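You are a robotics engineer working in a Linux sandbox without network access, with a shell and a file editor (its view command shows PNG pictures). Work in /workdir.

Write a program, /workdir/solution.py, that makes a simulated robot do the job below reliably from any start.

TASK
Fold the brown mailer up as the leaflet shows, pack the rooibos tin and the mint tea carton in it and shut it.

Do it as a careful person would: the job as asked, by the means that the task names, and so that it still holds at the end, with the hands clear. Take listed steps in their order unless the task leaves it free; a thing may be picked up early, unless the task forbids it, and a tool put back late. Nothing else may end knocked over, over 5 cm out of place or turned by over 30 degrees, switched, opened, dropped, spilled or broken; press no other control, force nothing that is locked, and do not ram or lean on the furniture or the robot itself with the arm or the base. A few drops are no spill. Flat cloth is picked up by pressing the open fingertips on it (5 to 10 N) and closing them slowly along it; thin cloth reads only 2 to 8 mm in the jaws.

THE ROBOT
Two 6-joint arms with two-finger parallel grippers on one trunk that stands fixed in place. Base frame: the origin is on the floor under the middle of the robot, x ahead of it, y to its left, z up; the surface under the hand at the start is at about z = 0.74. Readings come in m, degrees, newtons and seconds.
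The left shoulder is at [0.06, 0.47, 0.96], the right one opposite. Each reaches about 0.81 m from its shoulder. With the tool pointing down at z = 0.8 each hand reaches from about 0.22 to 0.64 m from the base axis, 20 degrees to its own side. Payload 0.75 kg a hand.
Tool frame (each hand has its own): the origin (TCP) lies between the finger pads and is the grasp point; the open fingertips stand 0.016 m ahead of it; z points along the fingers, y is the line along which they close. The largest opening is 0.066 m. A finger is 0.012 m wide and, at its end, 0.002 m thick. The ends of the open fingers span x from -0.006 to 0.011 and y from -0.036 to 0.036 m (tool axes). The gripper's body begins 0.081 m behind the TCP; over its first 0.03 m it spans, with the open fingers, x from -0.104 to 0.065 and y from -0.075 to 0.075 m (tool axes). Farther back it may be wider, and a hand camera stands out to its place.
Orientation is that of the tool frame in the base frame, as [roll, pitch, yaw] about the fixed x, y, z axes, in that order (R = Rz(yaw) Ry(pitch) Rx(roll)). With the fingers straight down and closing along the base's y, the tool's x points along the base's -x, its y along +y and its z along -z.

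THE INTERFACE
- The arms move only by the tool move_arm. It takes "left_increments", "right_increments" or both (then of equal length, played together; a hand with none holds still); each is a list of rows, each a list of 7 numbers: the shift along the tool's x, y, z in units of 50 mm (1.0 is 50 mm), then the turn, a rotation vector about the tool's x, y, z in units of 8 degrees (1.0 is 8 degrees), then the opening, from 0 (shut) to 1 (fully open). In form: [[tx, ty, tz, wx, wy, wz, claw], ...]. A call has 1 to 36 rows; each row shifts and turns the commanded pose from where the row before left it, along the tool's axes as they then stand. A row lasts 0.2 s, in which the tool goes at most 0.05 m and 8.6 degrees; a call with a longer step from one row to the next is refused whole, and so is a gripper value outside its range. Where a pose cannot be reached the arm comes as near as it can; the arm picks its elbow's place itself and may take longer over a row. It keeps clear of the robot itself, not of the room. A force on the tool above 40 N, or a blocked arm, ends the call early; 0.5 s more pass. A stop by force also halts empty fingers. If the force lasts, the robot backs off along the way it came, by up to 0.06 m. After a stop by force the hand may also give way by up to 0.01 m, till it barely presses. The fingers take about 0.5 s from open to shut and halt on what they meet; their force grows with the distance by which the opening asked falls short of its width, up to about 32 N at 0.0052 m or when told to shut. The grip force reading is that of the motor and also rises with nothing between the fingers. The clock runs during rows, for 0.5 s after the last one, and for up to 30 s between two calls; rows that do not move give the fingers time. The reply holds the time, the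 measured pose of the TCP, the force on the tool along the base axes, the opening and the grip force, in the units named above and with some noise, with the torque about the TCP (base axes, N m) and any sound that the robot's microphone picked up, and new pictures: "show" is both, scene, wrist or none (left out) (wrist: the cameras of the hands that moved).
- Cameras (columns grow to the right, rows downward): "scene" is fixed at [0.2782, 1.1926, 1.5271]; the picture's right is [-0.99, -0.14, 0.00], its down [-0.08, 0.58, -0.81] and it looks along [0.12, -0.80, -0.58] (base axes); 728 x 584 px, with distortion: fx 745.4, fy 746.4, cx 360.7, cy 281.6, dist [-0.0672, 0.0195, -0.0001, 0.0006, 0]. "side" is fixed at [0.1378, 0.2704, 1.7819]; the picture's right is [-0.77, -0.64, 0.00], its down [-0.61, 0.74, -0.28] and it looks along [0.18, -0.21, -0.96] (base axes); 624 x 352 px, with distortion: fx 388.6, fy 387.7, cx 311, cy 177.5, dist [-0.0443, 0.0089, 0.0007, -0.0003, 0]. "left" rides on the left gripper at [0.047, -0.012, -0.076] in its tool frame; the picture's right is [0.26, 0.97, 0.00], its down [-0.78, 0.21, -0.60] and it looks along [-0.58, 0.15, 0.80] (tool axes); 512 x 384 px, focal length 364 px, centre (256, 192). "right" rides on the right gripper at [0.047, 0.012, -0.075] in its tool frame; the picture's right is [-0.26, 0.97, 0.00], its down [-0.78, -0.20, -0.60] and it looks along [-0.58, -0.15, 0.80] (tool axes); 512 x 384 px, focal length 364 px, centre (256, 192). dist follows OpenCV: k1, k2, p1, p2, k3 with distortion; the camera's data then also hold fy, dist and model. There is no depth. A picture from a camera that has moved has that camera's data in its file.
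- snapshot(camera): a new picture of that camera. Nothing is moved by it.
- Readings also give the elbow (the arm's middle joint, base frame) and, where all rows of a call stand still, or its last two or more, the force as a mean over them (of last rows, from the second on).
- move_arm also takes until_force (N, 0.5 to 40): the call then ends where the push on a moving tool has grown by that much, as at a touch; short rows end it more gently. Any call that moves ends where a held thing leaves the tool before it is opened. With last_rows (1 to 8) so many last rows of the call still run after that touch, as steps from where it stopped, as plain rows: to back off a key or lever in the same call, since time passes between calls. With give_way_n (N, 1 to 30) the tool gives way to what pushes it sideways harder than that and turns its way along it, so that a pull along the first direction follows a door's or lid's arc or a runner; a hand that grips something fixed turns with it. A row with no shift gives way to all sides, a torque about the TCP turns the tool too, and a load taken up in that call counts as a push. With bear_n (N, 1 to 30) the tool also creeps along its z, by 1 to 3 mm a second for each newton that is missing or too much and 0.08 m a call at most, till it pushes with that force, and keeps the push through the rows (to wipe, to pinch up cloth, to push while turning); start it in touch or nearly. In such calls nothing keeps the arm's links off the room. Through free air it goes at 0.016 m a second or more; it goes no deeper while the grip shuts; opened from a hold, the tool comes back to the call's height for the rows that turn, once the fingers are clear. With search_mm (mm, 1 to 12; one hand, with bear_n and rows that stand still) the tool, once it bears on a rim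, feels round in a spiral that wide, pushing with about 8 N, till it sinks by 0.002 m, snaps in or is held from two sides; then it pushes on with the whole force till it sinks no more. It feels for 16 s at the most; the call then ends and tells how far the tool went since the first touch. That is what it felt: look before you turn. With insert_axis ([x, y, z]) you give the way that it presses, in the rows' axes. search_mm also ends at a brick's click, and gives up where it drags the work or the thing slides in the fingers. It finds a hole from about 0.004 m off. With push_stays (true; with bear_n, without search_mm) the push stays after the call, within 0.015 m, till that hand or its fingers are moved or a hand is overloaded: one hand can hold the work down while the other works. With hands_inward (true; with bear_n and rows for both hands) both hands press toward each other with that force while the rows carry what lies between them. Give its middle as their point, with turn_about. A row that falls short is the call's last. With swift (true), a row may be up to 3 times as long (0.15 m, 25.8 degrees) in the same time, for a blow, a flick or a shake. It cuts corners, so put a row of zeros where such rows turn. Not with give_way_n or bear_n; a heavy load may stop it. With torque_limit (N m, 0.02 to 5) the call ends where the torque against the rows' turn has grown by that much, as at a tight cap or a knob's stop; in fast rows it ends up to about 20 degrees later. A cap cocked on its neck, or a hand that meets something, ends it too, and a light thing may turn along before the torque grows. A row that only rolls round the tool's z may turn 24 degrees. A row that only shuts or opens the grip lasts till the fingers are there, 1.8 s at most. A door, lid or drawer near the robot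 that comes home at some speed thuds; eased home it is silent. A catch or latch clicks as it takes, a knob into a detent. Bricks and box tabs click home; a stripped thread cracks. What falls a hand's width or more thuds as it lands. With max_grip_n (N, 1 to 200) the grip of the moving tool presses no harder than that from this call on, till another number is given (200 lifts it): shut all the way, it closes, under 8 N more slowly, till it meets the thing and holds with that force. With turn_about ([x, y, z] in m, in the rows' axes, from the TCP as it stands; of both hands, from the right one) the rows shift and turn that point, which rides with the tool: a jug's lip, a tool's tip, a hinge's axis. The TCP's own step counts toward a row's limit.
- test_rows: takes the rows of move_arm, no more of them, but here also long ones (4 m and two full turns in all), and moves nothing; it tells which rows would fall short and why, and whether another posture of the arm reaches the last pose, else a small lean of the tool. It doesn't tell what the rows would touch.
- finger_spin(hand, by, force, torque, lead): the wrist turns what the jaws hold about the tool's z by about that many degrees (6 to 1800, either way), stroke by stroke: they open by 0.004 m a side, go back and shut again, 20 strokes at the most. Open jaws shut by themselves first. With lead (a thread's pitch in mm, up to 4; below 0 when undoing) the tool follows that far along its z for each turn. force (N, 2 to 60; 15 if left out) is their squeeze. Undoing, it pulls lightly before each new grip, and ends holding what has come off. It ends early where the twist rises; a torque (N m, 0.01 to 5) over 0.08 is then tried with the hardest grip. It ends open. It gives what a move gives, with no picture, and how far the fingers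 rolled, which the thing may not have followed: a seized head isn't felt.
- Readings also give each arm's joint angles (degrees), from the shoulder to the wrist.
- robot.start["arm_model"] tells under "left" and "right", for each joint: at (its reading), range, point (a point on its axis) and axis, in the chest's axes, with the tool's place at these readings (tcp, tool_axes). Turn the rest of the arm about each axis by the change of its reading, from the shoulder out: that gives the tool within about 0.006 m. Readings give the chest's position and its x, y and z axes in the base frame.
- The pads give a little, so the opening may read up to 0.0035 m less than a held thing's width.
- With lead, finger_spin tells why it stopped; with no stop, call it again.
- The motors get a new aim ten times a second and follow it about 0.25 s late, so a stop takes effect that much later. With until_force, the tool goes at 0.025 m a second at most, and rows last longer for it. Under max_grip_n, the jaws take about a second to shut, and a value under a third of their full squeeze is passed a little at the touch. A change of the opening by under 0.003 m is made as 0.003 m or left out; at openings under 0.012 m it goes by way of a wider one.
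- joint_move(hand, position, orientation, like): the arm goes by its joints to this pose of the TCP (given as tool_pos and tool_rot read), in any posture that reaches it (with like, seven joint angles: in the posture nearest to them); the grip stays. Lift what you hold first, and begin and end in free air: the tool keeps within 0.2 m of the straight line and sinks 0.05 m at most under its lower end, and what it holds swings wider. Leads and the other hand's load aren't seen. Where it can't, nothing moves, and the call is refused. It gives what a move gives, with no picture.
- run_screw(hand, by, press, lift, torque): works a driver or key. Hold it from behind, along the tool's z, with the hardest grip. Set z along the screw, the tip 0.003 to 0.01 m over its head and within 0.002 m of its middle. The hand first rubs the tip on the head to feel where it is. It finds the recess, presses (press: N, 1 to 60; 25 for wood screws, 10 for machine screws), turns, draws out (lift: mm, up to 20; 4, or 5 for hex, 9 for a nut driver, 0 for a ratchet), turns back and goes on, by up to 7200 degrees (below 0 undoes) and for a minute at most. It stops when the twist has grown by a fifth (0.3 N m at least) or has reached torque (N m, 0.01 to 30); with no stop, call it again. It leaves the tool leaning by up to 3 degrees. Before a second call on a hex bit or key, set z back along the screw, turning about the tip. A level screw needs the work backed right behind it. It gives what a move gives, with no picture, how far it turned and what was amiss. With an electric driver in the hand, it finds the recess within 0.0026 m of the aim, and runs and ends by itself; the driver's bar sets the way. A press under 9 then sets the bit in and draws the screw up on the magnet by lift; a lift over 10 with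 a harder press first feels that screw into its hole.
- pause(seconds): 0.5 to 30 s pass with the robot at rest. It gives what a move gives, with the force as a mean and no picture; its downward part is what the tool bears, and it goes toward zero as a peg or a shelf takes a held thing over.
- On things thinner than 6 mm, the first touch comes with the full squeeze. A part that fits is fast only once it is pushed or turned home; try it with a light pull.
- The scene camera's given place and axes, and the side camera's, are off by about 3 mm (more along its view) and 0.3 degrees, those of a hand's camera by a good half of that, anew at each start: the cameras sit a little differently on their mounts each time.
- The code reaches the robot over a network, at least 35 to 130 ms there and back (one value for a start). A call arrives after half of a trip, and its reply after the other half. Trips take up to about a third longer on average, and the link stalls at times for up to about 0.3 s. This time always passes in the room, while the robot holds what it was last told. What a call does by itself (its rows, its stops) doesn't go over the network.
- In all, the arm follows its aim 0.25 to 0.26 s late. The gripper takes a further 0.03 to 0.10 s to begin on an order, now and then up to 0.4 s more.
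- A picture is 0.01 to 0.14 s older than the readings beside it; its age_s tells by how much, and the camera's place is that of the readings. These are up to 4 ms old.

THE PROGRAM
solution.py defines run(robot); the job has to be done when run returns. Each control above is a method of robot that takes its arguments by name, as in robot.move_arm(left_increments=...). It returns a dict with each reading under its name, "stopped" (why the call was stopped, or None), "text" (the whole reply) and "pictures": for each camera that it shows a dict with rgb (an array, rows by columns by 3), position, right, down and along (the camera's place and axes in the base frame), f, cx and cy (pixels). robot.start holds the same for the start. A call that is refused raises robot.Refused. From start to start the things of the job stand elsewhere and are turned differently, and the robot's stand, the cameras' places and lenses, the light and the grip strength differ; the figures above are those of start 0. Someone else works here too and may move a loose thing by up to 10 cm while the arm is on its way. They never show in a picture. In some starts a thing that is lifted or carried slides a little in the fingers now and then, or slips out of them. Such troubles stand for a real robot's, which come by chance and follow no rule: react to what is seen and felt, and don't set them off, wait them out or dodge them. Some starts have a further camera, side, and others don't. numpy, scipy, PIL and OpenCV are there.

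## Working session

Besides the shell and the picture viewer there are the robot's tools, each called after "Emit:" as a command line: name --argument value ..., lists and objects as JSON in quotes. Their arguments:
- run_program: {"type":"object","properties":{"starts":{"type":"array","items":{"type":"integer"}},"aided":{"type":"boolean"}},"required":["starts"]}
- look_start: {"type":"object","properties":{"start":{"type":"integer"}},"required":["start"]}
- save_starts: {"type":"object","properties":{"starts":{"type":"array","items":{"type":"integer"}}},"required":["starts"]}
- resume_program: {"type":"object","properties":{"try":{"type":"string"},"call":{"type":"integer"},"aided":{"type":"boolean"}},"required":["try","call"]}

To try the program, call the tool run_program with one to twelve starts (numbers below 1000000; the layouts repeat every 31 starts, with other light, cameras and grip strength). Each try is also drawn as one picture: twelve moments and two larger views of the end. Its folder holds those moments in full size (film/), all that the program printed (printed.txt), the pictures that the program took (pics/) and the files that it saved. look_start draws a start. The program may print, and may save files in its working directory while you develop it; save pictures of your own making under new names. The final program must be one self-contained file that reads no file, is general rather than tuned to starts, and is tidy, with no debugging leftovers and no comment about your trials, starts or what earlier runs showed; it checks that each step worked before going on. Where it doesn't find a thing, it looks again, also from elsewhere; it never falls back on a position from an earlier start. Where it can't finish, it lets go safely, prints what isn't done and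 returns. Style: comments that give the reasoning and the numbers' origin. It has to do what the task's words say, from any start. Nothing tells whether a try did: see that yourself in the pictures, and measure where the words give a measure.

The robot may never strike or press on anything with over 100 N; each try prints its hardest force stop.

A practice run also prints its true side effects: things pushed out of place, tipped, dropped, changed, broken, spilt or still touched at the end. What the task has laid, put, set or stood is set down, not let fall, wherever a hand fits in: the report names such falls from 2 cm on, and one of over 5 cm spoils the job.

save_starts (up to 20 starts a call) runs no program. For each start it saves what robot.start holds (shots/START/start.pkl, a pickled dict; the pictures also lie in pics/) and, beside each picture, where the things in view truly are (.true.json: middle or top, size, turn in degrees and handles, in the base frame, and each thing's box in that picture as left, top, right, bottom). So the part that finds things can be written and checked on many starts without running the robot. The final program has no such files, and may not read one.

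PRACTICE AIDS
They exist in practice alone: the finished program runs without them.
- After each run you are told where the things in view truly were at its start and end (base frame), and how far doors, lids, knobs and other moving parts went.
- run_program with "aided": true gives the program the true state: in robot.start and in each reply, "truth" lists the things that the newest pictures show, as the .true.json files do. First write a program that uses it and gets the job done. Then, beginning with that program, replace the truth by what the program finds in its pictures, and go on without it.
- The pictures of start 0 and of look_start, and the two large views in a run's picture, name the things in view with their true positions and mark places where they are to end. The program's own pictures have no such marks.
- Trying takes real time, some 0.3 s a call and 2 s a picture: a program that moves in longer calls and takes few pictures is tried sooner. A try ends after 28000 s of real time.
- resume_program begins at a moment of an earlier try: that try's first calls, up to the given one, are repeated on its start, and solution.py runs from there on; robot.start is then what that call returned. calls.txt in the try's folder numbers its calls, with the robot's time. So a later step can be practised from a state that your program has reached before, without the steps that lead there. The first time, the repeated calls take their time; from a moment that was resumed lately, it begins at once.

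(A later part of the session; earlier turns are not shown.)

Emit:
run_program --starts '[112,113,114,115,116,117,118,119,120,121,122,123]' --aided true

```text
start 112: the program ran to its end; ended at 926 s after 359 calls; force stops 0; side effects: none; picture: runs/091_start112/film.png
truly, at the start (base frame, m): brown mailer middle [0.344, -0.124, 0.741], turned -110.0 degrees; rooibos tin middle [0.31, 0.145, 0.749], turned -112.0 degrees; brown mailer inside top [0.348, -0.125, 0.743], turned -110.0 degrees; mint tea carton middle [0.455, -0.421, 0.749], turned -29.0 degrees; brown mailer left front ear middle [0.303, 0.018, 0.741], turned to -0.0 degrees (shut 90.0, open 0.0); brown mailer left outer wall middle [0.388, -0.002, 0.741], turned to -0.0 degrees (shut 90.0, open 0.0); brown mailer left wall top middle [0.4, 0.031, 0.741], turned to 0.0 degrees (shut 90.0, open 0.0); brown mailer right inner wall middle [0.276, -0.311, 0.741], turned to 0.0 degrees (shut 90.0, open 0.0); brown mailer right back ear middle [0.385, -0.266, 0.741], turned to 0.0 degrees (shut 90.0, open 0.0); brown mailer front wall middle [0.262, -0.094, 0.741], turned to 0.0 degrees (shut 90.0, open 0.0); brown mailer left inner wall middle [0.412, 0.063, 0.741], turned to 0.0 degrees (shut 90.0, open 0.0); brown mailer right lid wing middle [0.471, -0.287, 0.741], turned to 0.0 degrees (shut 90.0, open 0.0); brown mailer right wall top middle [0.288, -0.279, 0.741], turned to 0.0 degrees (shut 90.0, open 0.0); thick post middle [0.355, -0.648, 0.808], turned -90.0 degrees; brown mailer right outer wall middle [0.3, -0.246, 0.741], turned to -0.0 degrees (shut 90.0, open 0.0); thin post middle [0.299, -0.648, 0.8], turned -90.0 degrees
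truly, at the end (base frame, m): brown mailer middle [0.38, -0.013, 0.741], turned -88.0 degrees; rooibos tin middle [0.378, 0.021, 0.752], turned 1.0 degrees; brown mailer inside top [0.384, -0.013, 0.743], turned -88.0 degrees; mint tea carton middle [0.387, -0.052, 0.752], turned 2.0 degrees; brown mailer right wall top middle [0.383, -0.108, 0.805], turned to 81.2 degrees (shut 90.0, open 0.0); brown mailer left wall top middle [0.378, 0.082, 0.805], turned to 85.6 degrees (shut 90.0, open 0.0); brown mailer right outer wall middle [0.383, -0.112, 0.773], turned to 89.6 degrees (shut 90.0, open 0.0); brown mailer left outer wall middle [0.378, 0.085, 0.773], turned to 89.6 degrees (shut 90.0, open 0.0); brown mailer right inner wall middle [0.383, -0.105, 0.775], turned to 98.1 degrees (shut 90.0, open 0.0); brown mailer right front ear middle [0.351, -0.109, 0.772], turned to 89.5 degrees (shut 90.0, open 0.0); brown mailer right back ear middle [0.414, -0.107, 0.771], turned to 89.5 degrees (shut 90.0, open 0.0); brown mailer left back ear middle [0.409, 0.083, 0.771], turned to 89.5 degrees (shut 90.0, open 0.0); brown mailer right lid wing middle [0.384, -0.098, 0.779], turned to 95.8 degrees (shut 90.0, open 0.0); brown mailer left inner wall middle [0.378, 0.078, 0.774], turned to 93.7 degrees (shut 90.0, open 0.0); brown mailer left front ear middle [0.346, 0.081, 0.772], turned to 89.5 degrees (shut 90.0, open 0.0); brown mailer left lid wing middle [0.379, 0.07, 0.779], turned to 98.5 degrees (shut 90.0, open 0.0)
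truly, parts that move: brown mailer left front ear turns from 90 (shut) to 0 (open) degrees: -0 at the start, -27.9 to 172 on the way, 89.5 at the end; brown mailer left outer wall turns from 90 (shut) to 0 (open) degrees: -0 at the start, -0 to 90.6 on the way, 89.6 at the end; brown mailer left wall top turns from 90 (shut) to 0 (open) degrees: 0 at the start, -0.2 to 98.2 on the way, 85.6 at the end; brown mailer right inner wall turns from 90 (shut) to 0 (open) degrees: 0 at the start, -0.1 to 112.5 on the way, 98.1 at the end; brown mailer right back ear turns from 90 (shut) to 0 (open) degrees: 0 at the start, -11.8 to 172 on the way, 89.5 at the end; brown mailer front wall turns from 90 (shut) to 0 (open) degrees: 0 at the start, 0 to 146.8 on the way, 89.4 at the end; brown mailer left inner wall turns from 90 (shut) to 0 (open) degrees: 0 at the start, -0.1 to 110 on the way, 93.7 at the end; brown mailer right lid wing turns from 90 (shut) to 0 (open) degrees: 0 at the start, -0.3 to 168.6 on the way, 95.8 at the end

start 113: the program ran to its end; ended at 992 s after 374 calls; force stops 0; side effects: none; picture: runs/091_start113/film.png
truly, at the start (base frame, m): brown mailer middle [0.354, 0.12, 0.741], turned -69.0 degrees; rooibos tin middle [0.437, 0.438, 0.749], turned 22.0 degrees; brown mailer inside top [0.358, 0.122, 0.743], turned -69.0 degrees; mint tea carton middle [0.393, -0.224, 0.749], turned 28.0 degrees; brown mailer left inner wall middle [0.283, 0.306, 0.741], turned to 0.0 degrees (shut 90.0, open 0.0); brown mailer left wall top middle [0.296, 0.274, 0.741], turned to 0.0 degrees (shut 90.0, open 0.0); brown mailer left back ear middle [0.393, 0.263, 0.741], turned to 0.0 degrees (shut 90.0, open 0.0); brown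 mailer left outer wall middle [0.308, 0.242, 0.741], turned to -0.0 degrees (shut 90.0, open 0.0); brown mailer left lid wing middle [0.478, 0.285, 0.741], turned to 0.0 degrees (shut 90.0, open 0.0); brown mailer left front ear middle [0.231, 0.201, 0.741], turned to -0.0 degrees (shut 90.0, open 0.0); brown mailer back wall middle [0.437, 0.152, 0.741], turned to -0.0 degrees (shut 90.0, open 0.0); brown mailer right front ear middle [0.316, -0.023, 0.741], turned to -0.0 degrees (shut 90.0, open 0.0); brown mailer lid middle [0.517, 0.182, 0.741], turned to -0.0 degrees (shut 90.0, open 0.0); brown mailer right outer wall middle [0.401, -0.001, 0.741], turned to -0.0 degrees (shut 90.0, open 0.0); brown mailer front wall middle [0.272, 0.089, 0.741], turned to 0.0 degrees (shut 90.0, open 0.0); brown mailer right wall top middle [0.413, -0.034, 0.741], turned to 0.0 degrees (shut 90.0, open 0.0)
truly, at the end (base frame, m): brown mailer middle [0.384, -0.014, 0.741], turned -94.0 degrees; rooibos tin middle [0.381, 0.02, 0.752], turned 177.0 degrees; brown mailer inside top [0.388, -0.015, 0.743], turned -94.0 degrees; mint tea carton middle [0.371, -0.052, 0.752], turned 177.0 degrees; brown mailer left wall top middle [0.391, 0.081, 0.805], turned to 87.8 degrees (shut 90.0, open 0.0); brown mailer right wall top middle [0.377, -0.109, 0.805], turned to 84.2 degrees (shut 90.0, open 0.0); brown mailer right outer wall middle [0.377, -0.113, 0.773], turned to 89.6 degrees (shut 90.0, open 0.0); brown mailer left outer wall middle [0.391, 0.084, 0.773], turned to 89.6 degrees (shut 90.0, open 0.0); brown mailer left front ear middle [0.359, 0.083, 0.772], turned to 89.5 degrees (shut 90.0, open 0.0); brown mailer right back ear middle [0.409, -0.111, 0.772], turned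 to 89.5 degrees (shut 90.0, open 0.0); brown mailer right inner wall middle [0.378, -0.106, 0.774], turned to 95.1 degrees (shut 90.0, open 0.0); brown mailer left inner wall middle [0.39, 0.077, 0.774], turned to 91.6 degrees (shut 90.0, open 0.0); brown mailer left lid wing middle [0.389, 0.069, 0.788], turned to 98.2 degrees (shut 90.0, open 0.0); brown mailer right lid wing middle [0.378, -0.098, 0.788], turned to 98.2 degrees (shut 90.0, open 0.0); brown mailer right front ear middle [0.346, -0.107, 0.772], turned to 89.5 degrees (shut 90.0, open 0.0); brown mailer left back ear middle [0.422, 0.078, 0.772], turned to 89.5 degrees (shut 90.0, open 0.0)
truly, parts that move: brown mailer left inner wall turns from 90 (shut) to 0 (open) degrees: 0 at the start, -0.1 to 108.8 on the way, 91.6 at the end; brown mailer left wall top turns from 90 (shut) to 0 (open) degrees: 0 at the start, -0.2 to 98.6 on the way, 87.8 at the end; brown mailer left back ear turns from 90 (shut) to 0 (open) degrees: 0 at the start, -30.4 to 172 on the way, 89.5 at the end; brown mailer left outer wall turns from 90 (shut) to 0 (open) degrees: -0 at the start, -0.1 to 90.6 on the way, 89.6 at the end; brown mailer left lid wing turns from 90 (shut) to 0 (open) degrees: 0 at the start, -20.2 to 172 on the way, 98.2 at the end; brown mailer left front ear turns from 90 (shut) to 0 (open) degrees: -0 at the start, -37.6 to 172 on the way, 89.5 at the end; brown mailer back wall turns from 90 (shut) to 0 (open) degrees: -0 at the start, -0.1 to 148.8 on the way, 89.3 at the end; brown mailer right front ear turns from 90 (shut) to 0 (open) degrees: -0 at the start, -37.6 to 172 on the way, 89.5 at the end

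start 114: the program ran to its end; ended at 922 s after 363 calls; force stops 0; side effects: none; picture: runs/091_start114/film.png
truly, at the start (base frame, m): brown mailer middle [0.324, -0.055, 0.741], turned -96.0 degrees; rooibos tin middle [0.338, 0.246, 0.749], turned -173.0 degrees; brown mailer inside top [0.328, -0.055, 0.743], turned -96.0 degrees; mint tea carton middle [0.456, -0.327, 0.749], turned -73.0 degrees; brown mailer right back ear middle [0.398, -0.183, 0.741], turned to 0.0 degrees (shut 90.0, open 0.0); brown mailer right outer wall middle [0.311, -0.184, 0.741], turned to -0.0 degrees (shut 90.0, open 0.0); brown mailer right wall top middle [0.308, -0.219, 0.741], turned to 0.0 degrees (shut 90.0, open 0.0); brown mailer right inner wall middle [0.304, -0.253, 0.741], turned to 0.0 degrees (shut 90.0, open 0.0); brown mailer right lid wing middle [0.487, -0.182, 0.741], turned to 0.0 degrees (shut 90.0, open 0.0); brown mailer right front ear middle [0.226, -0.166, 0.741], turned to -0.0 degrees (shut 90.0, open 0.0); brown mailer back wall middle [0.411, -0.063, 0.741], turned to -0.0 degrees (shut 90.0, open 0.0); brown mailer lid middle [0.497, -0.072, 0.741], turned to -0.0 degrees (shut 90.0, open 0.0); brown mailer left front ear middle [0.249, 0.073, 0.741], turned to -0.0 degrees (shut 90.0, open 0.0); brown mailer front wall middle [0.236, -0.046, 0.741], turned to 0.0 degrees (shut 90.0, open 0.0); brown mailer left outer wall middle [0.336, 0.075, 0.741], turned to -0.0 degrees (shut 90.0, open 0.0); brown mailer left wall top middle [0.34, 0.109, 0.741], turned to 0.0 degrees (shut 90.0, open 0.0)
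truly, at the end (base frame, m): brown mailer middle [0.37, 0.0, 0.741], turned -91.0 degrees; rooibos tin middle [0.375, 0.038, 0.752], turned -1.0 degrees; brown mailer inside top [0.374, 0.0, 0.743], turned -91.0 degrees; mint tea carton middle [0.372, -0.037, 0.752], turned 179.0 degrees; brown mailer right wall top middle [0.368, -0.095, 0.805], turned to 87.3 degrees (shut 90.0, open 0.0); brown mailer left wall top middle [0.372, 0.095, 0.804], turned to 91.4 degrees (shut 90.0, open 0.0); brown mailer right outer wall middle [0.368, -0.099, 0.773], turned to 89.6 degrees (shut 90.0, open 0.0); brown mailer right inner wall middle [0.368, -0.092, 0.774], turned to 92.0 degrees (shut 90.0, open 0.0); brown mailer right front ear middle [0.336, -0.095, 0.772], turned to 89.5 degrees (shut 90.0, open 0.0); brown mailer left outer wall middle [0.372, 0.098, 0.773], turned to 89.6 degrees (shut 90.0, open 0.0); brown mailer right back ear middle [0.399, -0.096, 0.771], turned to 89.5 degrees (shut 90.0, open 0.0); brown mailer right lid wing middle [0.369, -0.084, 0.779], turned to 97.9 degrees (shut 90.0, open 0.0); brown mailer left front ear middle [0.34, 0.096, 0.772], turned to 89.5 degrees (shut 90.0, open 0.0); brown mailer left inner wall middle [0.372, 0.091, 0.773], turned to 88.0 degrees (shut 90.0, open 0.0); brown mailer left back ear middle [0.403, 0.094, 0.771], turned to 89.5 degrees (shut 90.0, open 0.0); brown mailer left lid wing middle [0.373, 0.086, 0.779], turned to 92.2 degrees (shut 90.0, open 0.0)
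truly, parts that move: brown mailer right back ear turns from 90 (shut) to 0 (open) degrees: 0 at the start, -14.2 to 172 on the way, 89.5 at the end; brown mailer right outer wall turns from 90 (shut) to 0 (open) degrees: -0 at the start, -0 to 90.6 on the way, 89.6 at the end; brown mailer right wall top turns from 90 (shut) to 0 (open) degrees: 0 at the start, -1.3 to 97.1 on the way, 87.3 at the end; brown mailer right inner wall turns from 90 (shut) to 0 (open) degrees: 0 at the start, -0.1 to 107.3 on the way, 92 at the end; brown mailer right lid wing turns from 90 (shut) to 0 (open) degrees: 0 at the start, 0 to 172 on the way, 97.9 at the end; brown mailer right front ear turns from 90 (shut) to 0 (open) degrees: -0 at the start, -28 to 172 on the way, 89.5 at the end; brown mailer back wall turns from 90 (shut) to 0 (open) degrees: -0 at the start, -0.1 to 148.2 on the way, 90.9 at the end; brown mailer lid turns from 90 (shut) to 0 (open) degrees: -0 at the start, -7.5 to 91.5 on the way, 91.5 at the end

start 115: the program ran to its end; ended at 857 s after 310 calls; force stops 0; side effects: none; picture: runs/091_start115/film.png
truly, at the start (base frame, m): brown mailer middle [0.292, -0.039, 0.741], turned -72.0 degrees; rooibos tin middle [0.452, 0.313, 0.749], turned -122.0 degrees; brown mailer inside top [0.295, -0.038, 0.743], turned -72.0 degrees; mint tea carton middle [0.443, -0.437, 0.749], turned 72.0 degrees; brown mailer left back ear middle [0.337, 0.102, 0.741], turned to 0.0 degrees (shut 90.0, open 0.0); brown mailer left outer wall middle [0.252, 0.085, 0.741], turned to -0.0 degrees (shut 90.0, open 0.0); brown mailer left wall top middle [0.241, 0.118, 0.741], turned to 0.0 degrees (shut 90.0, open 0.0); brown mailer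 left lid wing middle [0.424, 0.12, 0.741], turned to 0.0 degrees (shut 90.0, open 0.0); brown mailer left inner wall middle [0.23, 0.15, 0.741], turned to 0.0 degrees (shut 90.0, open 0.0); brown mailer back wall middle [0.376, -0.012, 0.741], turned to -0.0 degrees (shut 90.0, open 0.0); brown mailer lid middle [0.458, 0.015, 0.741], turned to -0.0 degrees (shut 90.0, open 0.0); brown mailer left front ear middle [0.172, 0.048, 0.741], turned to -0.0 degrees (shut 90.0, open 0.0); brown mailer right outer wall middle [0.332, -0.163, 0.741], turned to -0.0 degrees (shut 90.0, open 0.0); brown mailer right wall top middle [0.343, -0.196, 0.741], turned to 0.0 degrees (shut 90.0, open 0.0); brown mailer right front ear middle [0.246, -0.18, 0.741], turned to -0.0 degrees (shut 90.0, open 0.0); brown mailer right inner wall middle [0.353, -0.228, 0.741], turned to 0.0 degrees (shut 90.0, open 0.0)
truly, at the end (base frame, m): brown mailer middle [0.38, -0.004, 0.741], turned -91.0 degrees; rooibos tin middle [0.381, 0.03, 0.752], turned -1.0 degrees; brown mailer inside top [0.384, -0.004, 0.743], turned -91.0 degrees; mint tea carton middle [0.379, -0.04, 0.752], turned 0.0 degrees; brown mailer right wall top middle [0.378, -0.099, 0.805], turned to 79.9 degrees (shut 90.0, open 0.0); brown mailer left wall top middle [0.381, 0.091, 0.805], turned to 81.0 degrees (shut 90.0, open 0.0); brown mailer right outer wall middle [0.378, -0.102, 0.773], turned to 89.6 degrees (shut 90.0, open 0.0); brown mailer right inner wall middle [0.378, -0.095, 0.775], turned to 99.3 degrees (shut 90.0, open 0.0); brown mailer right back ear middle [0.409, -0.099, 0.771], turned to 89.5 degrees (shut 90.0, open 0.0); brown mailer left outer wall middle [0.381, 0.095, 0.773], turned to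 89.6 degrees (shut 90.0, open 0.0); brown mailer right front ear middle [0.346, -0.099, 0.772], turned to 89.5 degrees (shut 90.0, open 0.0); brown mailer right lid wing middle [0.379, -0.088, 0.779], turned to 98.2 degrees (shut 90.0, open 0.0); brown mailer left inner wall middle [0.381, 0.087, 0.775], turned to 98.2 degrees (shut 90.0, open 0.0); brown mailer left back ear middle [0.412, 0.091, 0.771], turned to 89.5 degrees (shut 90.0, open 0.0); brown mailer left lid wing middle [0.382, 0.08, 0.779], turned to 98.3 degrees (shut 90.0, open 0.0); brown mailer lid middle [0.38, -0.004, 0.802], turned to 91.5 degrees (shut 90.0, open 0.0)
truly, parts that move: brown mailer left back ear turns from 90 (shut) to 0 (open) degrees: 0 at the start, -26.9 to 172 on the way, 89.5 at the end; brown mailer left outer wall turns from 90 (shut) to 0 (open) degrees: -0 at the start, -0.1 to 90.6 on the way, 89.6 at the end; brown mailer left wall top turns from 90 (shut) to 0 (open) degrees: 0 at the start, -0.2 to 98.3 on the way, 81 at the end; brown mailer left lid wing turns from 90 (shut) to 0 (open) degrees: 0 at the start, -16.9 to 172 on the way, 98.3 at the end; brown mailer left inner wall turns from 90 (shut) to 0 (open) degrees: 0 at the start, 0 to 108.9 on the way, 98.2 at the end; brown mailer back wall turns from 90 (shut) to 0 (open) degrees: -0 at the start, -0.1 to 147.4 on the way, 90.9 at the end; brown mailer lid turns from 90 (shut) to 0 (open) degrees: -0 at the start, -4.8 to 91.5 on the way, 91.5 at the end; brown mailer left front ear turns from 90 (shut) to 0 (open) degrees: -0 at the start, -32 to 172 on the way, 89.5 at the end

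start 116: the program ran to its end; ended at 923 s after 351 calls; force stops 0; side effects: none; picture: runs/091_start116/film.png
truly, at the start (base frame, m): brown mailer middle [0.354, 0.008, 0.741], turned -88.0 degrees; rooibos tin middle [0.506, 0.273, 0.749], turned -129.0 degrees; brown mailer inside top [0.358, 0.008, 0.743], turned -88.0 degrees; mint tea carton middle [0.276, -0.292, 0.749], turned -69.0 degrees; brown mailer left wall top middle [0.35, 0.173, 0.741], turned to 0.0 degrees (shut 90.0, open 0.0); brown mailer left outer wall middle [0.351, 0.138, 0.741], turned to -0.0 degrees (shut 90.0, open 0.0); brown mailer left inner wall middle [0.349, 0.207, 0.741], turned to 0.0 degrees (shut 90.0, open 0.0); brown mailer left back ear middle [0.438, 0.131, 0.741], turned to 0.0 degrees (shut 90.0, open 0.0); brown mailer left front ear middle [0.265, 0.126, 0.741], turned to -0.0 degrees (shut 90.0, open 0.0); brown mailer right wall top middle [0.359, -0.156, 0.741], turned to 0.0 degrees (shut 90.0, open 0.0); brown mailer left lid wing middle [0.526, 0.123, 0.741], turned to 0.0 degrees (shut 90.0, open 0.0); brown mailer right outer wall middle [0.358, -0.122, 0.741], turned to -0.0 degrees (shut 90.0, open 0.0); brown mailer right front ear middle [0.271, -0.114, 0.741], turned to -0.0 degrees (shut 90.0, open 0.0); brown mailer right inner wall middle [0.36, -0.191, 0.741], turned to 0.0 degrees (shut 90.0, open 0.0); brown mailer back wall middle [0.443, 0.011, 0.741], turned to -0.0 degrees (shut 90.0, open 0.0); brown mailer right back ear middle [0.444, -0.109, 0.741], turned to 0.0 degrees (shut 90.0, open 0.0)
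truly, at the end (base frame, m): brown mailer middle [0.377, -0.014, 0.741], turned -91.0 degrees; rooibos tin middle [0.389, 0.02, 0.752], turned 179.0 degrees; brown mailer inside top [0.381, -0.014, 0.743], turned -91.0 degrees; mint tea carton middle [0.379, -0.05, 0.752], turned 180.0 degrees; brown mailer right wall top middle [0.375, -0.109, 0.805], turned to 81.3 degrees (shut 90.0, open 0.0); brown mailer left wall top middle [0.379, 0.081, 0.805], turned to 81.2 degrees (shut 90.0, open 0.0); brown mailer right outer wall middle [0.375, -0.113, 0.773], turned to 89.6 degrees (shut 90.0, open 0.0); brown mailer left outer wall middle [0.379, 0.084, 0.773], turned to 89.6 degrees (shut 90.0, open 0.0); brown mailer right inner wall middle [0.375, -0.105, 0.775], turned to 98.0 degrees (shut 90.0, open 0.0); brown mailer right back ear middle [0.406, -0.11, 0.771], turned to 89.5 degrees (shut 90.0, open 0.0); brown mailer right front ear middle [0.343, -0.108, 0.772], turned to 89.5 degrees (shut 90.0, open 0.0); brown mailer left inner wall middle [0.379, 0.077, 0.775], turned to 98.1 degrees (shut 90.0, open 0.0); brown mailer right lid wing middle [0.377, -0.098, 0.779], turned to 98.2 degrees (shut 90.0, open 0.0); brown mailer left front ear middle [0.347, 0.082, 0.772], turned to 89.5 degrees (shut 90.0, open 0.0); brown mailer left back ear middle [0.41, 0.08, 0.771], turned to 89.5 degrees (shut 90.0, open 0.0); brown mailer left lid wing middle [0.38, 0.07, 0.779], turned to 98.1 degrees (shut 90.0, open 0.0)
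truly, parts that move: brown mailer left wall top turns from 90 (shut) to 0 (open) degrees: 0 at the start, -0.2 to 98.8 on the way, 81.2 at the end; brown mailer left outer wall turns from 90 (shut) to 0 (open) degrees: -0 at the start, -0 to 90.6 on the way, 89.6 at the end; brown mailer left inner wall turns from 90 (shut) to 0 (open) degrees: 0 at the start, -0.1 to 103.6 on the way, 98.1 at the end; brown mailer left back ear turns from 90 (shut) to 0 (open) degrees: 0 at the start, -25.1 to 172 on the way, 89.5 at the end; brown mailer left front ear turns from 90 (shut) to 0 (open) degrees: -0 at the start, -38.7 to 172 on the way, 89.5 at the end; brown mailer right wall top turns from 90 (shut) to 0 (open) degrees: 0 at the start, -1.5 to 98 on the way, 81.3 at the end; brown mailer left lid wing turns from 90 (shut) to 0 (open) degrees: 0 at the start, -14.3 to 172 on the way, 98.1 at the end; brown mailer right outer wall turns from 90 (shut) to 0 (open) degrees: -0 at the start, -0.1 to 90.9 on the way, 89.6 at the end

start 117: the program ran to its end; ended at 927 s after 346 calls; force stops 1, the hardest at 40 N; side effects: none; picture: runs/091_start117/film.png
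truly, at the start (base frame, m): brown mailer middle [0.327, -0.025, 0.741], turned -120.0 degrees; rooibos tin middle [0.235, 0.39, 0.749], turned -20.0 degrees; brown mailer inside top [0.331, -0.027, 0.743], turned -120.0 degrees; mint tea carton middle [0.335, -0.406, 0.749], turned -157.0 degrees; brown mailer left front ear middle [0.312, 0.122, 0.741], turned to -0.0 degrees (shut 90.0, open 0.0); brown mailer left outer wall middle [0.392, 0.088, 0.741], turned to -0.0 degrees (shut 90.0, open 0.0); brown mailer left wall top middle [0.41, 0.118, 0.741], turned to 0.0 degrees (shut 90.0, open 0.0); brown mailer right back ear middle [0.342, -0.172, 0.741], turned to 0.0 degrees (shut 90.0, open 0.0); brown mailer left inner wall middle [0.427, 0.148, 0.741], turned to 0.0 degrees (shut 90.0, open 0.0); brown mailer right outer wall middle [0.262, -0.137, 0.741], turned to -0.0 degrees (shut 90.0, open 0.0); brown mailer right wall top middle [0.245, -0.168, 0.741], turned to 0.0 degrees (shut 90.0, open 0.0); brown mailer right inner wall middle [0.227, -0.197, 0.741], turned to 0.0 degrees (shut 90.0, open 0.0); brown mailer front wall middle [0.251, 0.019, 0.741], turned to 0.0 degrees (shut 90.0, open 0.0); brown mailer back wall middle [0.403, -0.069, 0.741], turned to -0.0 degrees (shut 90.0, open 0.0); brown mailer right lid wing middle [0.423, -0.208, 0.741], turned to 0.0 degrees (shut 90.0, open 0.0); brown mailer left back ear middle [0.462, 0.036, 0.741], turned to 0.0 degrees (shut 90.0, open 0.0)
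truly, at the end (base frame, m): brown mailer middle [0.375, 0.0, 0.741], turned -94.0 degrees; rooibos tin middle [0.381, 0.037, 0.752], turned 177.0 degrees; brown mailer inside top [0.379, -0.001, 0.743], turned -94.0 degrees; mint tea carton middle [0.375, -0.041, 0.752], turned -1.0 degrees; brown mailer right wall top middle [0.369, -0.095, 0.805], turned to 81.4 degrees (shut 90.0, open 0.0); brown mailer left wall top middle [0.381, 0.095, 0.805], turned to 81.3 degrees (shut 90.0, open 0.0); brown mailer right outer wall middle [0.369, -0.099, 0.773], turned to 89.6 degrees (shut 90.0, open 0.0); brown mailer right back ear middle [0.4, -0.097, 0.771], turned to 89.5 degrees (shut 90.0, open 0.0); brown mailer right inner wall middle [0.369, -0.092, 0.775], turned to 97.9 degrees (shut 90.0, open 0.0); brown mailer left outer wall middle [0.381, 0.098, 0.773], turned to 89.6 degrees (shut 90.0, open 0.0); brown mailer right lid wing middle [0.371, -0.084, 0.779], turned to 98.0 degrees (shut 90.0, open 0.0); brown mailer right front ear middle [0.337, -0.093, 0.772], turned to 89.5 degrees (shut 90.0, open 0.0); brown mailer left front ear middle [0.349, 0.097, 0.772], turned to 89.5 degrees (shut 90.0, open 0.0); brown mailer left inner wall middle [0.381, 0.091, 0.775], turned to 98.0 degrees (shut 90.0, open 0.0); brown mailer left lid wing middle [0.382, 0.086, 0.779], turned to 90.8 degrees (shut 90.0, open 0.0); brown mailer left back ear middle [0.412, 0.093, 0.771], turned to 89.5 degrees (shut 90.0, open 0.0)
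truly, parts that move: brown mailer left front ear turns from 90 (shut) to 0 (open) degrees: -0 at the start, -34.8 to 172 on the way, 89.5 at the end; brown mailer left outer wall turns from 90 (shut) to 0 (open) degrees: -0 at the start, -0.1 to 90.6 on the way, 89.6 at the end; brown mailer left wall top turns from 90 (shut) to 0 (open) degrees: 0 at the start, -0.1 to 98 on the way, 81.3 at the end; brown mailer right back ear turns from 90 (shut) to 0 (open) degrees: 0 at the start, -13.1 to 172 on the way, 89.5 at the end; brown mailer left inner wall turns from 90 (shut) to 0 (open) degrees: 0 at the start, -0.1 to 104.1 on the way, 98 at the end; brown mailer right outer wall turns from 90 (shut) to 0 (open) degrees: -0 at the start, -0 to 90.8 on the way, 89.6 at the end; brown mailer right wall top turns from 90 (shut) to 0 (open) degrees: 0 at the start, -1.6 to 97.7 on the way, 81.4 at the end; brown mailer right inner wall turns from 90 (shut) to 0 (open) degrees: 0 at the start, -0.1 to 105.6 on the way, 97.9 at the end

start 118: the program ran to its end; ended at 899 s after 348 calls; force stops 0; side effects: none; picture: runs/091_start118/film.png
truly, at the start (base frame, m): brown mailer middle [0.325, 0.105, 0.741], turned -108.0 degrees; rooibos tin middle [0.403, 0.47, 0.749], turned -167.0 degrees; brown mailer inside top [0.329, 0.104, 0.743], turned -108.0 degrees; mint tea carton middle [0.332, -0.321, 0.749], turned 45.0 degrees; brown mailer right back ear middle [0.369, -0.036, 0.741], turned to 0.0 degrees (shut 90.0, open 0.0); brown mailer right outer wall middle [0.284, -0.018, 0.741], turned to -0.0 degrees (shut 90.0, open 0.0); brown mailer right wall top middle [0.273, -0.052, 0.741], turned to 0.0 degrees (shut 90.0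, open 0.0); brown mailer right inner wall middle [0.262, -0.084, 0.741], turned to 0.0 degrees (shut 90.0, open 0.0); brown mailer right lid wing middle [0.456, -0.055, 0.741], turned to 0.0 degrees (shut 90.0, open 0.0); brown mailer left inner wall middle [0.387, 0.294, 0.741], turned to 0.0 degrees (shut 90.0, open 0.0); brown mailer back wall middle [0.408, 0.077, 0.741], turned to -0.0 degrees (shut 90.0, open 0.0); brown mailer left wall top middle [0.377, 0.261, 0.741], turned to 0.0 degrees (shut 90.0, open 0.0); brown mailer right front ear middle [0.205, 0.018, 0.741], turned to -0.0 degrees (shut 90.0, open 0.0); brown mailer lid middle [0.49, 0.05, 0.741], turned to -0.0 degrees (shut 90.0, open 0.0); brown mailer left outer wall middle [0.366, 0.228, 0.741], turned to -0.0 degrees (shut 90.0, open 0.0); brown mailer left back ear middle [0.445, 0.192, 0.741], turned to 0.0 degrees (shut 90.0, open 0.0)
truly, at the end (base frame, m): brown mailer middle [0.37, -0.012, 0.741], turned -90.0 degrees; rooibos tin middle [0.366, 0.023, 0.752], turned 0.0 degrees; brown mailer inside top [0.374, -0.012, 0.743], turned -90.0 degrees; mint tea carton middle [0.37, -0.048, 0.752], turned -178.0 degrees; brown mailer right wall top middle [0.369, -0.107, 0.805], turned to 79.6 degrees (shut 90.0, open 0.0); brown mailer right outer wall middle [0.369, -0.11, 0.773], turned to 89.6 degrees (shut 90.0, open 0.0); brown mailer left wall top middle [0.371, 0.083, 0.805], turned to 81.7 degrees (shut 90.0, open 0.0); brown mailer right back ear middle [0.4, -0.107, 0.771], turned to 89.5 degrees (shut 90.0, open 0.0); brown mailer right inner wall middle [0.37, -0.103, 0.775], turned to 99.6 degrees (shut 90.0, open 0.0); brown mailer right front ear middle [0.338, -0.107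, 0.772], turned to 89.5 degrees (shut 90.0, open 0.0); brown mailer right lid wing middle [0.371, -0.096, 0.779], turned to 97.0 degrees (shut 90.0, open 0.0); brown mailer left outer wall middle [0.371, 0.087, 0.773], turned to 89.6 degrees (shut 90.0, open 0.0); brown mailer left inner wall middle [0.371, 0.079, 0.775], turned to 97.6 degrees (shut 90.0, open 0.0); brown mailer left back ear middle [0.402, 0.083, 0.771], turned to 89.5 degrees (shut 90.0, open 0.0); brown mailer left front ear middle [0.339, 0.083, 0.772], turned to 89.5 degrees (shut 90.0, open 0.0); brown mailer left lid wing middle [0.372, 0.073, 0.779], turned to 93.8 degrees (shut 90.0, open 0.0)
truly, parts that move: brown mailer right back ear turns from 90 (shut) to 0 (open) degrees: 0 at the start, -17.2 to 172 on the way, 89.5 at the end; brown mailer right outer wall turns from 90 (shut) to 0 (open) degrees: -0 at the start, -0.1 to 91.1 on the way, 89.6 at the end; brown mailer right wall top turns from 90 (shut) to 0 (open) degrees: 0 at the start, -0.1 to 86 on the way, 79.6 at the end; brown mailer right inner wall turns from 90 (shut) to 0 (open) degrees: 0 at the start, -0.1 to 109.1 on the way, 99.6 at the end; brown mailer right lid wing turns from 90 (shut) to 0 (open) degrees: 0 at the start, 0 to 170.5 on the way, 97 at the end; brown mailer left inner wall turns from 90 (shut) to 0 (open) degrees: 0 at the start, 0 to 103.4 on the way, 97.6 at the end; brown mailer back wall turns from 90 (shut) to 0 (open) degrees: -0 at the start, -0.1 to 148.9 on the way, 90.9 at the end; brown mailer left wall top turns from 90 (shut) to 0 (open) degrees: 0 at the start, -0.1 to 98.4 on the way, 81.7 at the end

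start 119: the program ran to its end; ended at 661 s after 264 calls; force stops 0; side effects: none; picture: runs/091_start119/film.png
truly, at the start (base frame, m): brown mailer middle [0.36, -0.132, 0.741], turned -98.0 degrees; rooibos tin middle [0.296, 0.188, 0.749], turned 3.0 degrees; brown mailer inside top [0.364, -0.132, 0.743], turned -98.0 degrees; mint tea carton middle [0.542, -0.437, 0.749], turned -166.0 degrees; brown mailer right back ear middle [0.429, -0.263, 0.741], turned to 0.0 degrees (shut 90.0, open 0.0); brown mailer right wall top middle [0.337, -0.295, 0.741], turned to 0.0 degrees (shut 90.0, open 0.0); brown mailer right outer wall middle [0.341, -0.26, 0.741], turned to -0.0 degrees (shut 90.0, open 0.0); brown mailer right inner wall middle [0.332, -0.329, 0.741], turned to 0.0 degrees (shut 90.0, open 0.0); brown mailer right lid wing middle [0.517, -0.265, 0.741], turned to 0.0 degrees (shut 90.0, open 0.0); brown mailer right front ear middle [0.257, -0.238, 0.741], turned to -0.0 degrees (shut 90.0, open 0.0); brown mailer back wall middle [0.447, -0.144, 0.741], turned to -0.0 degrees (shut 90.0, open 0.0); brown mailer left front ear middle [0.291, -0.001, 0.741], turned to -0.0 degrees (shut 90.0, open 0.0); brown mailer left outer wall middle [0.378, -0.003, 0.741], turned to -0.0 degrees (shut 90.0, open 0.0); brown mailer left wall top middle [0.383, 0.032, 0.741], turned to 0.0 degrees (shut 90.0, open 0.0); brown mailer lid middle [0.532, -0.156, 0.741], turned to -0.0 degrees (shut 90.0, open 0.0); brown mailer left inner wall middle [0.387, 0.066, 0.741], turned to 0.0 degrees (shut 90.0, open 0.0)
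truly, at the end (base frame, m): brown mailer middle [0.374, 0.0, 0.741], turned -91.0 degrees; rooibos tin middle [0.609, 0.195, 0.749], turned 180.0 degrees; brown mailer inside top [0.378, 0.0, 0.743], turned -91.0 degrees; mint tea carton middle [0.542, -0.437, 0.749], turned -166.0 degrees; brown mailer left lid wing middle [0.434, 0.11, 0.86], turned to 1.4 degrees (shut 90.0, open 0.0); brown mailer right lid wing middle [0.433, -0.111, 0.86], turned to -0.1 degrees (shut 90.0, open 0.0); brown mailer left wall top middle [0.375, 0.095, 0.805], turned to 81.4 degrees (shut 90.0, open 0.0); brown mailer right wall top middle [0.373, -0.095, 0.805], turned to 80.0 degrees (shut 90.0, open 0.0); brown mailer left outer wall middle [0.375, 0.099, 0.773], turned to 89.6 degrees (shut 90.0, open 0.0); brown mailer right outer wall middle [0.373, -0.098, 0.773], turned to 89.6 degrees (shut 90.0, open 0.0); brown mailer left inner wall middle [0.375, 0.092, 0.775], turned to 97.9 degrees (shut 90.0, open 0.0); brown mailer left front ear middle [0.343, 0.095, 0.772], turned to 89.9 degrees (shut 90.0, open 0.0); brown mailer left back ear middle [0.407, 0.095, 0.772], turned to 89.8 degrees (shut 90.0, open 0.0); brown mailer right inner wall middle [0.373, -0.091, 0.775], turned to 99.2 degrees (shut 90.0, open 0.0); brown mailer right back ear middle [0.405, -0.095, 0.772], turned to 89.5 degrees (shut 90.0, open 0.0); brown mailer right front ear middle [0.341, -0.095, 0.772], turned to 89.5 degrees (shut 90.0, open 0.0)
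truly, parts that move: brown mailer right back ear turns from 90 (shut) to 0 (open) degrees: 0 at the start, -11.2 to 172 on the way, 89.5 at the end; brown mailer right wall top turns from 90 (shut) to 0 (open) degrees: 0 at the start, -0.2 to 92.1 on the way, 80 at the end; brown mailer right outer wall turns from 90 (shut) to 0 (open) degrees: -0 at the start, -0.1 to 91.8 on the way, 89.6 at the end; brown mailer right inner wall turns from 90 (shut) to 0 (open) degrees: 0 at the start, -0.1 to 113.6 on the way, 99.2 at the end; brown mailer right lid wing turns from 90 (shut) to 0 (open) degrees: 0 at the start, -0.1 to 0.3 on the way, -0.1 at the end; brown mailer right front ear turns from 90 (shut) to 0 (open) degrees: -0 at the start, -23.6 to 172 on the way, 89.5 at the end; brown mailer back wall turns from 90 (shut) to 0 (open) degrees: -0 at the start, -0.1 to 146 on the way, 87.5 at the end; brown mailer left front ear turns from 90 (shut) to 0 (open) degrees: -0 at the start, -23.6 to 172 on the way, 89.9 at the end

start 120: the program ran to its end; ended at 887 s after 347 calls; force stops 1, the hardest at 40 N; side effects: none; picture: runs/091_start120/film.png
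truly, at the start (base frame, m): brown mailer middle [0.271, 0.002, 0.741], turned -65.0 degrees; rooibos tin middle [0.294, 0.313, 0.749], turned 172.0 degrees; brown mailer inside top [0.275, 0.004, 0.743], turned -65.0 degrees; mint tea carton middle [0.477, -0.262, 0.749], turned -79.0 degrees; brown mailer left lid wing middle [0.382, 0.176, 0.741], turned to 0.0 degrees (shut 90.0, open 0.0); brown mailer left back ear middle [0.298, 0.147, 0.741], turned to 0.0 degrees (shut 90.0, open 0.0); brown mailer lid middle [0.429, 0.077, 0.741], turned to -0.0 degrees (shut 90.0, open 0.0); brown mailer right outer wall middle [0.327, -0.116, 0.741], turned to -0.0 degrees (shut 90.0, open 0.0); brown mailer right wall top middle [0.342, -0.147, 0.741], turned to 0.0 degrees (shut 90.0, open 0.0); brown mailer tuck flap middle [0.504, 0.112, 0.741], turned to -0.0 degrees (shut 90.0, open 0.0); brown mailer back wall middle [0.351, 0.04, 0.741], turned to -0.0 degrees (shut 90.0, open 0.0); brown mailer right inner wall middle [0.357, -0.178, 0.741], turned to 0.0 degrees (shut 90.0, open 0.0); brown mailer right front ear middle [0.244, -0.144, 0.741], turned to -0.0 degrees (shut 90.0, open 0.0); brown mailer left outer wall middle [0.215, 0.119, 0.741], turned to -0.0 degrees (shut 90.0, open 0.0); brown mailer right back ear middle [0.401, -0.069, 0.741], turned to 0.0 degrees (shut 90.0, open 0.0); brown mailer left wall top middle [0.201, 0.151, 0.741], turned to 0.0 degrees (shut 90.0, open 0.0)
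truly, at the end (base frame, m): brown mailer middle [0.368, -0.016, 0.741], turned -90.0 degrees; rooibos tin middle [0.364, 0.017, 0.752], turned 1.0 degrees; brown mailer inside top [0.372, -0.016, 0.743], turned -90.0 degrees; mint tea carton middle [0.364, -0.058, 0.752], turned -178.0 degrees; brown mailer right wall top middle [0.367, -0.111, 0.805], turned to 88.7 degrees (shut 90.0, open 0.0); brown mailer left wall top middle [0.368, 0.08, 0.805], turned to 85.2 degrees (shut 90.0, open 0.0); brown mailer right outer wall middle [0.367, -0.114, 0.773], turned to 89.6 degrees (shut 90.0, open 0.0); brown mailer right back ear middle [0.398, -0.111, 0.771], turned to 89.5 degrees (shut 90.0, open 0.0); brown mailer right inner wall middle [0.367, -0.107, 0.774], turned to 90.7 degrees (shut 90.0, open 0.0); brown mailer left outer wall middle [0.368, 0.083, 0.773], turned to 89.6 degrees (shut 90.0, open 0.0); brown mailer right front ear middle [0.335, -0.111, 0.772], turned to 89.5 degrees (shut 90.0, open 0.0); brown mailer right lid wing middle [0.369, -0.099, 0.779], turned to 98.1 degrees (shut 90.0, open 0.0); brown mailer left inner wall middle [0.368, 0.076, 0.774], turned to 94.1 degrees (shut 90.0, open 0.0); brown mailer left back ear middle [0.399, 0.079, 0.771], turned to 89.5 degrees (shut 90.0, open 0.0); brown mailer left lid wing middle [0.369, 0.068, 0.779], turned to 98.1 degrees (shut 90.0, open 0.0); brown mailer lid middle [0.368, -0.016, 0.802], turned to 91.5 degrees (shut 90.0, open 0.0)
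truly, parts that move: brown mailer left lid wing turns from 90 (shut) to 0 (open) degrees: 0 at the start, -19 to 172 on the way, 98.1 at the end; brown mailer left back ear turns from 90 (shut) to 0 (open) degrees: 0 at the start, -27.1 to 172 on the way, 89.5 at the end; brown mailer lid turns from 90 (shut) to 0 (open) degrees: -0 at the start, -5.1 to 91.5 on the way, 91.5 at the end; brown mailer right outer wall turns from 90 (shut) to 0 (open) degrees: -0 at the start, -0 to 91.4 on the way, 89.6 at the end; brown mailer right wall top turns from 90 (shut) to 0 (open) degrees: 0 at the start, -1.7 to 91 on the way, 88.7 at the end; brown mailer tuck flap turns from 90 (shut) to 0 (open) degrees: -0 at the start, -0 to 115.6 on the way, 88.1 at the end; brown mailer back wall turns from 90 (shut) to 0 (open) degrees: -0 at the start, -0.1 to 147.5 on the way, 90.9 at the end; brown mailer right inner wall turns from 90 (shut) to 0 (open) degrees: 0 at the start, -0.1 to 108.8 on the way, 90.7 at the end

start 121: the program ran to its end; ended at 877 s after 324 calls; force stops 0; side effects: none; picture: runs/091_start121/film.png
truly, at the start (base frame, m): brown mailer middle [0.295, -0.032, 0.741], turned -88.0 degrees; rooibos tin middle [0.35, 0.355, 0.749], turned -101.0 degrees; brown mailer inside top [0.299, -0.032, 0.743], turned -88.0 degrees; mint tea carton middle [0.44, -0.235, 0.749], turned -109.0 degrees; brown mailer right back ear middle [0.386, -0.149, 0.741], turned to 0.0 degrees (shut 90.0, open 0.0); brown mailer right wall top middle [0.301, -0.197, 0.741], turned to 0.0 degrees (shut 90.0, open 0.0); brown mailer right outer wall middle [0.3, -0.162, 0.741], turned to -0.0 degrees (shut 90.0, open 0.0); brown mailer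 right inner wall middle [0.303, -0.231, 0.741], turned to 0.0 degrees (shut 90.0, open 0.0); brown mailer right lid wing middle [0.474, -0.136, 0.741], turned to 0.0 degrees (shut 90.0, open 0.0); brown mailer left wall top middle [0.289, 0.133, 0.741], turned to 0.0 degrees (shut 90.0, open 0.0); brown mailer left outer wall middle [0.29, 0.098, 0.741], turned to -0.0 degrees (shut 90.0, open 0.0); brown mailer left back ear middle [0.377, 0.091, 0.741], turned to 0.0 degrees (shut 90.0, open 0.0); brown mailer left inner wall middle [0.288, 0.167, 0.741], turned to 0.0 degrees (shut 90.0, open 0.0); brown mailer back wall middle [0.383, -0.029, 0.741], turned to -0.0 degrees (shut 90.0, open 0.0); brown mailer right front ear middle [0.213, -0.155, 0.741], turned to -0.0 degrees (shut 90.0, open 0.0); brown mailer left front ear middle [0.204, 0.085, 0.741], turned to -0.0 degrees (shut 90.0, open 0.0)
truly, at the end (base frame, m): brown mailer middle [0.375, -0.006, 0.741], turned -90.0 degrees; rooibos tin middle [0.379, 0.026, 0.752], turned -180.0 degrees; brown mailer inside top [0.379, -0.006, 0.743], turned -90.0 degrees; mint tea carton middle [0.378, -0.039, 0.752], turned -179.0 degrees; brown mailer right wall top middle [0.375, -0.101, 0.805], turned to 87.9 degrees (shut 90.0, open 0.0); brown mailer left wall top middle [0.374, 0.089, 0.805], turned to 84.9 degrees (shut 90.0, open 0.0); brown mailer right outer wall middle [0.375, -0.104, 0.773], turned to 89.6 degrees (shut 90.0, open 0.0); brown mailer left outer wall middle [0.374, 0.093, 0.773], turned to 89.6 degrees (shut 90.0, open 0.0); brown mailer right inner wall middle [0.375, -0.097, 0.774], turned to 91.5 degrees (shut 90.0, open 0.0); brown mailer right back ear middle [0.406, -0.101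, 0.771], turned to 89.5 degrees (shut 90.0, open 0.0); brown mailer right front ear middle [0.343, -0.101, 0.772], turned to 89.5 degrees (shut 90.0, open 0.0); brown mailer left inner wall middle [0.374, 0.086, 0.774], turned to 94.4 degrees (shut 90.0, open 0.0); brown mailer left back ear middle [0.405, 0.089, 0.771], turned to 89.5 degrees (shut 90.0, open 0.0); brown mailer left front ear middle [0.342, 0.089, 0.772], turned to 89.5 degrees (shut 90.0, open 0.0); brown mailer right lid wing middle [0.376, -0.089, 0.779], turned to 98.3 degrees (shut 90.0, open 0.0); brown mailer left lid wing middle [0.375, 0.078, 0.779], turned to 98.2 degrees (shut 90.0, open 0.0)
truly, parts that move: brown mailer right back ear turns from 90 (shut) to 0 (open) degrees: 0 at the start, -14.3 to 172 on the way, 89.5 at the end; brown mailer right wall top turns from 90 (shut) to 0 (open) degrees: 0 at the start, -0.1 to 98.4 on the way, 87.9 at the end; brown mailer right outer wall turns from 90 (shut) to 0 (open) degrees: -0 at the start, -0 to 90.7 on the way, 89.6 at the end; brown mailer right inner wall turns from 90 (shut) to 0 (open) degrees: 0 at the start, -0.2 to 110.5 on the way, 91.5 at the end; brown mailer right lid wing turns from 90 (shut) to 0 (open) degrees: 0 at the start, -1 to 172 on the way, 98.3 at the end; brown mailer left wall top turns from 90 (shut) to 0 (open) degrees: 0 at the start, -0.4 to 98.9 on the way, 84.9 at the end; brown mailer left outer wall turns from 90 (shut) to 0 (open) degrees: -0 at the start, -0.1 to 90.6 on the way, 89.6 at the end; brown mailer left back ear turns from 90 (shut) to 0 (open) degrees: 0 at the start, -27.9 to 172 on the way, 89.5 at the end

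start 122: the program ran to its end; ended at 861 s after 325 calls; force stops 1, the hardest at 40 N; side effects: none; picture: runs/091_start122/film.png
truly, at the start (base frame, m): brown mailer middle [0.305, 0.089, 0.741], turned -114.0 degrees; rooibos tin middle [0.305, 0.388, 0.749], turned 151.0 degrees; brown mailer inside top [0.308, 0.087, 0.743], turned -114.0 degrees; mint tea carton middle [0.328, -0.229, 0.749], turned -1.0 degrees; brown mailer left inner wall middle [0.386, 0.271, 0.741], turned to 0.0 degrees (shut 90.0, open 0.0); brown mailer left wall top middle [0.372, 0.239, 0.741], turned to 0.0 degrees (shut 90.0, open 0.0); brown mailer left outer wall middle [0.357, 0.208, 0.741], turned to -0.0 degrees (shut 90.0, open 0.0); brown mailer left front ear middle [0.274, 0.234, 0.741], turned to -0.0 degrees (shut 90.0, open 0.0); brown mailer left back ear middle [0.433, 0.163, 0.741], turned to 0.0 degrees (shut 90.0, open 0.0); brown mailer right back ear middle [0.335, -0.056, 0.741], turned to 0.0 degrees (shut 90.0, open 0.0); brown mailer right outer wall middle [0.252, -0.03, 0.741], turned to -0.0 degrees (shut 90.0, open 0.0); brown mailer right wall top middle [0.238, -0.062, 0.741], turned to 0.0 degrees (shut 90.0, open 0.0); brown mailer right inner wall middle [0.224, -0.093, 0.741], turned to 0.0 degrees (shut 90.0, open 0.0); brown mailer right lid wing middle [0.42, -0.083, 0.741], turned to 0.0 degrees (shut 90.0, open 0.0); brown mailer left lid wing middle [0.509, 0.119, 0.741], turned to 0.0 degrees (shut 90.0, open 0.0); brown mailer right front ear middle [0.177, 0.014, 0.741], turned to -0.0 degrees (shut 90.0, open 0.0)
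truly, at the end (base frame, m): brown mailer middle [0.379, -0.006, 0.741], turned -90.0 degrees; rooibos tin middle [0.382, 0.027, 0.752], turned 0.0 degrees; brown mailer inside top [0.383, -0.006, 0.743], turned -90.0 degrees; mint tea carton middle [0.378, -0.044, 0.752], turned -179.0 degrees; brown mailer right wall top middle [0.378, -0.101, 0.805], turned to 80.4 degrees (shut 90.0, open 0.0); brown mailer right outer wall middle [0.378, -0.104, 0.773], turned to 89.6 degrees (shut 90.0, open 0.0); brown mailer left wall top middle [0.379, 0.089, 0.805], turned to 89.8 degrees (shut 90.0, open 0.0); brown mailer right inner wall middle [0.378, -0.097, 0.775], turned to 98.9 degrees (shut 90.0, open 0.0); brown mailer right back ear middle [0.409, -0.101, 0.771], turned to 89.5 degrees (shut 90.0, open 0.0); brown mailer right front ear middle [0.346, -0.101, 0.772], turned to 89.5 degrees (shut 90.0, open 0.0); brown mailer right lid wing middle [0.379, -0.09, 0.779], turned to 98.0 degrees (shut 90.0, open 0.0); brown mailer left outer wall middle [0.379, 0.093, 0.773], turned to 89.6 degrees (shut 90.0, open 0.0); brown mailer left inner wall middle [0.379, 0.086, 0.774], turned to 89.5 degrees (shut 90.0, open 0.0); brown mailer left back ear middle [0.41, 0.089, 0.771], turned to 89.5 degrees (shut 90.0, open 0.0); brown mailer left front ear middle [0.348, 0.09, 0.772], turned to 89.5 degrees (shut 90.0, open 0.0); brown mailer left lid wing middle [0.38, 0.078, 0.779], turned to 98.3 degrees (shut 90.0, open 0.0)
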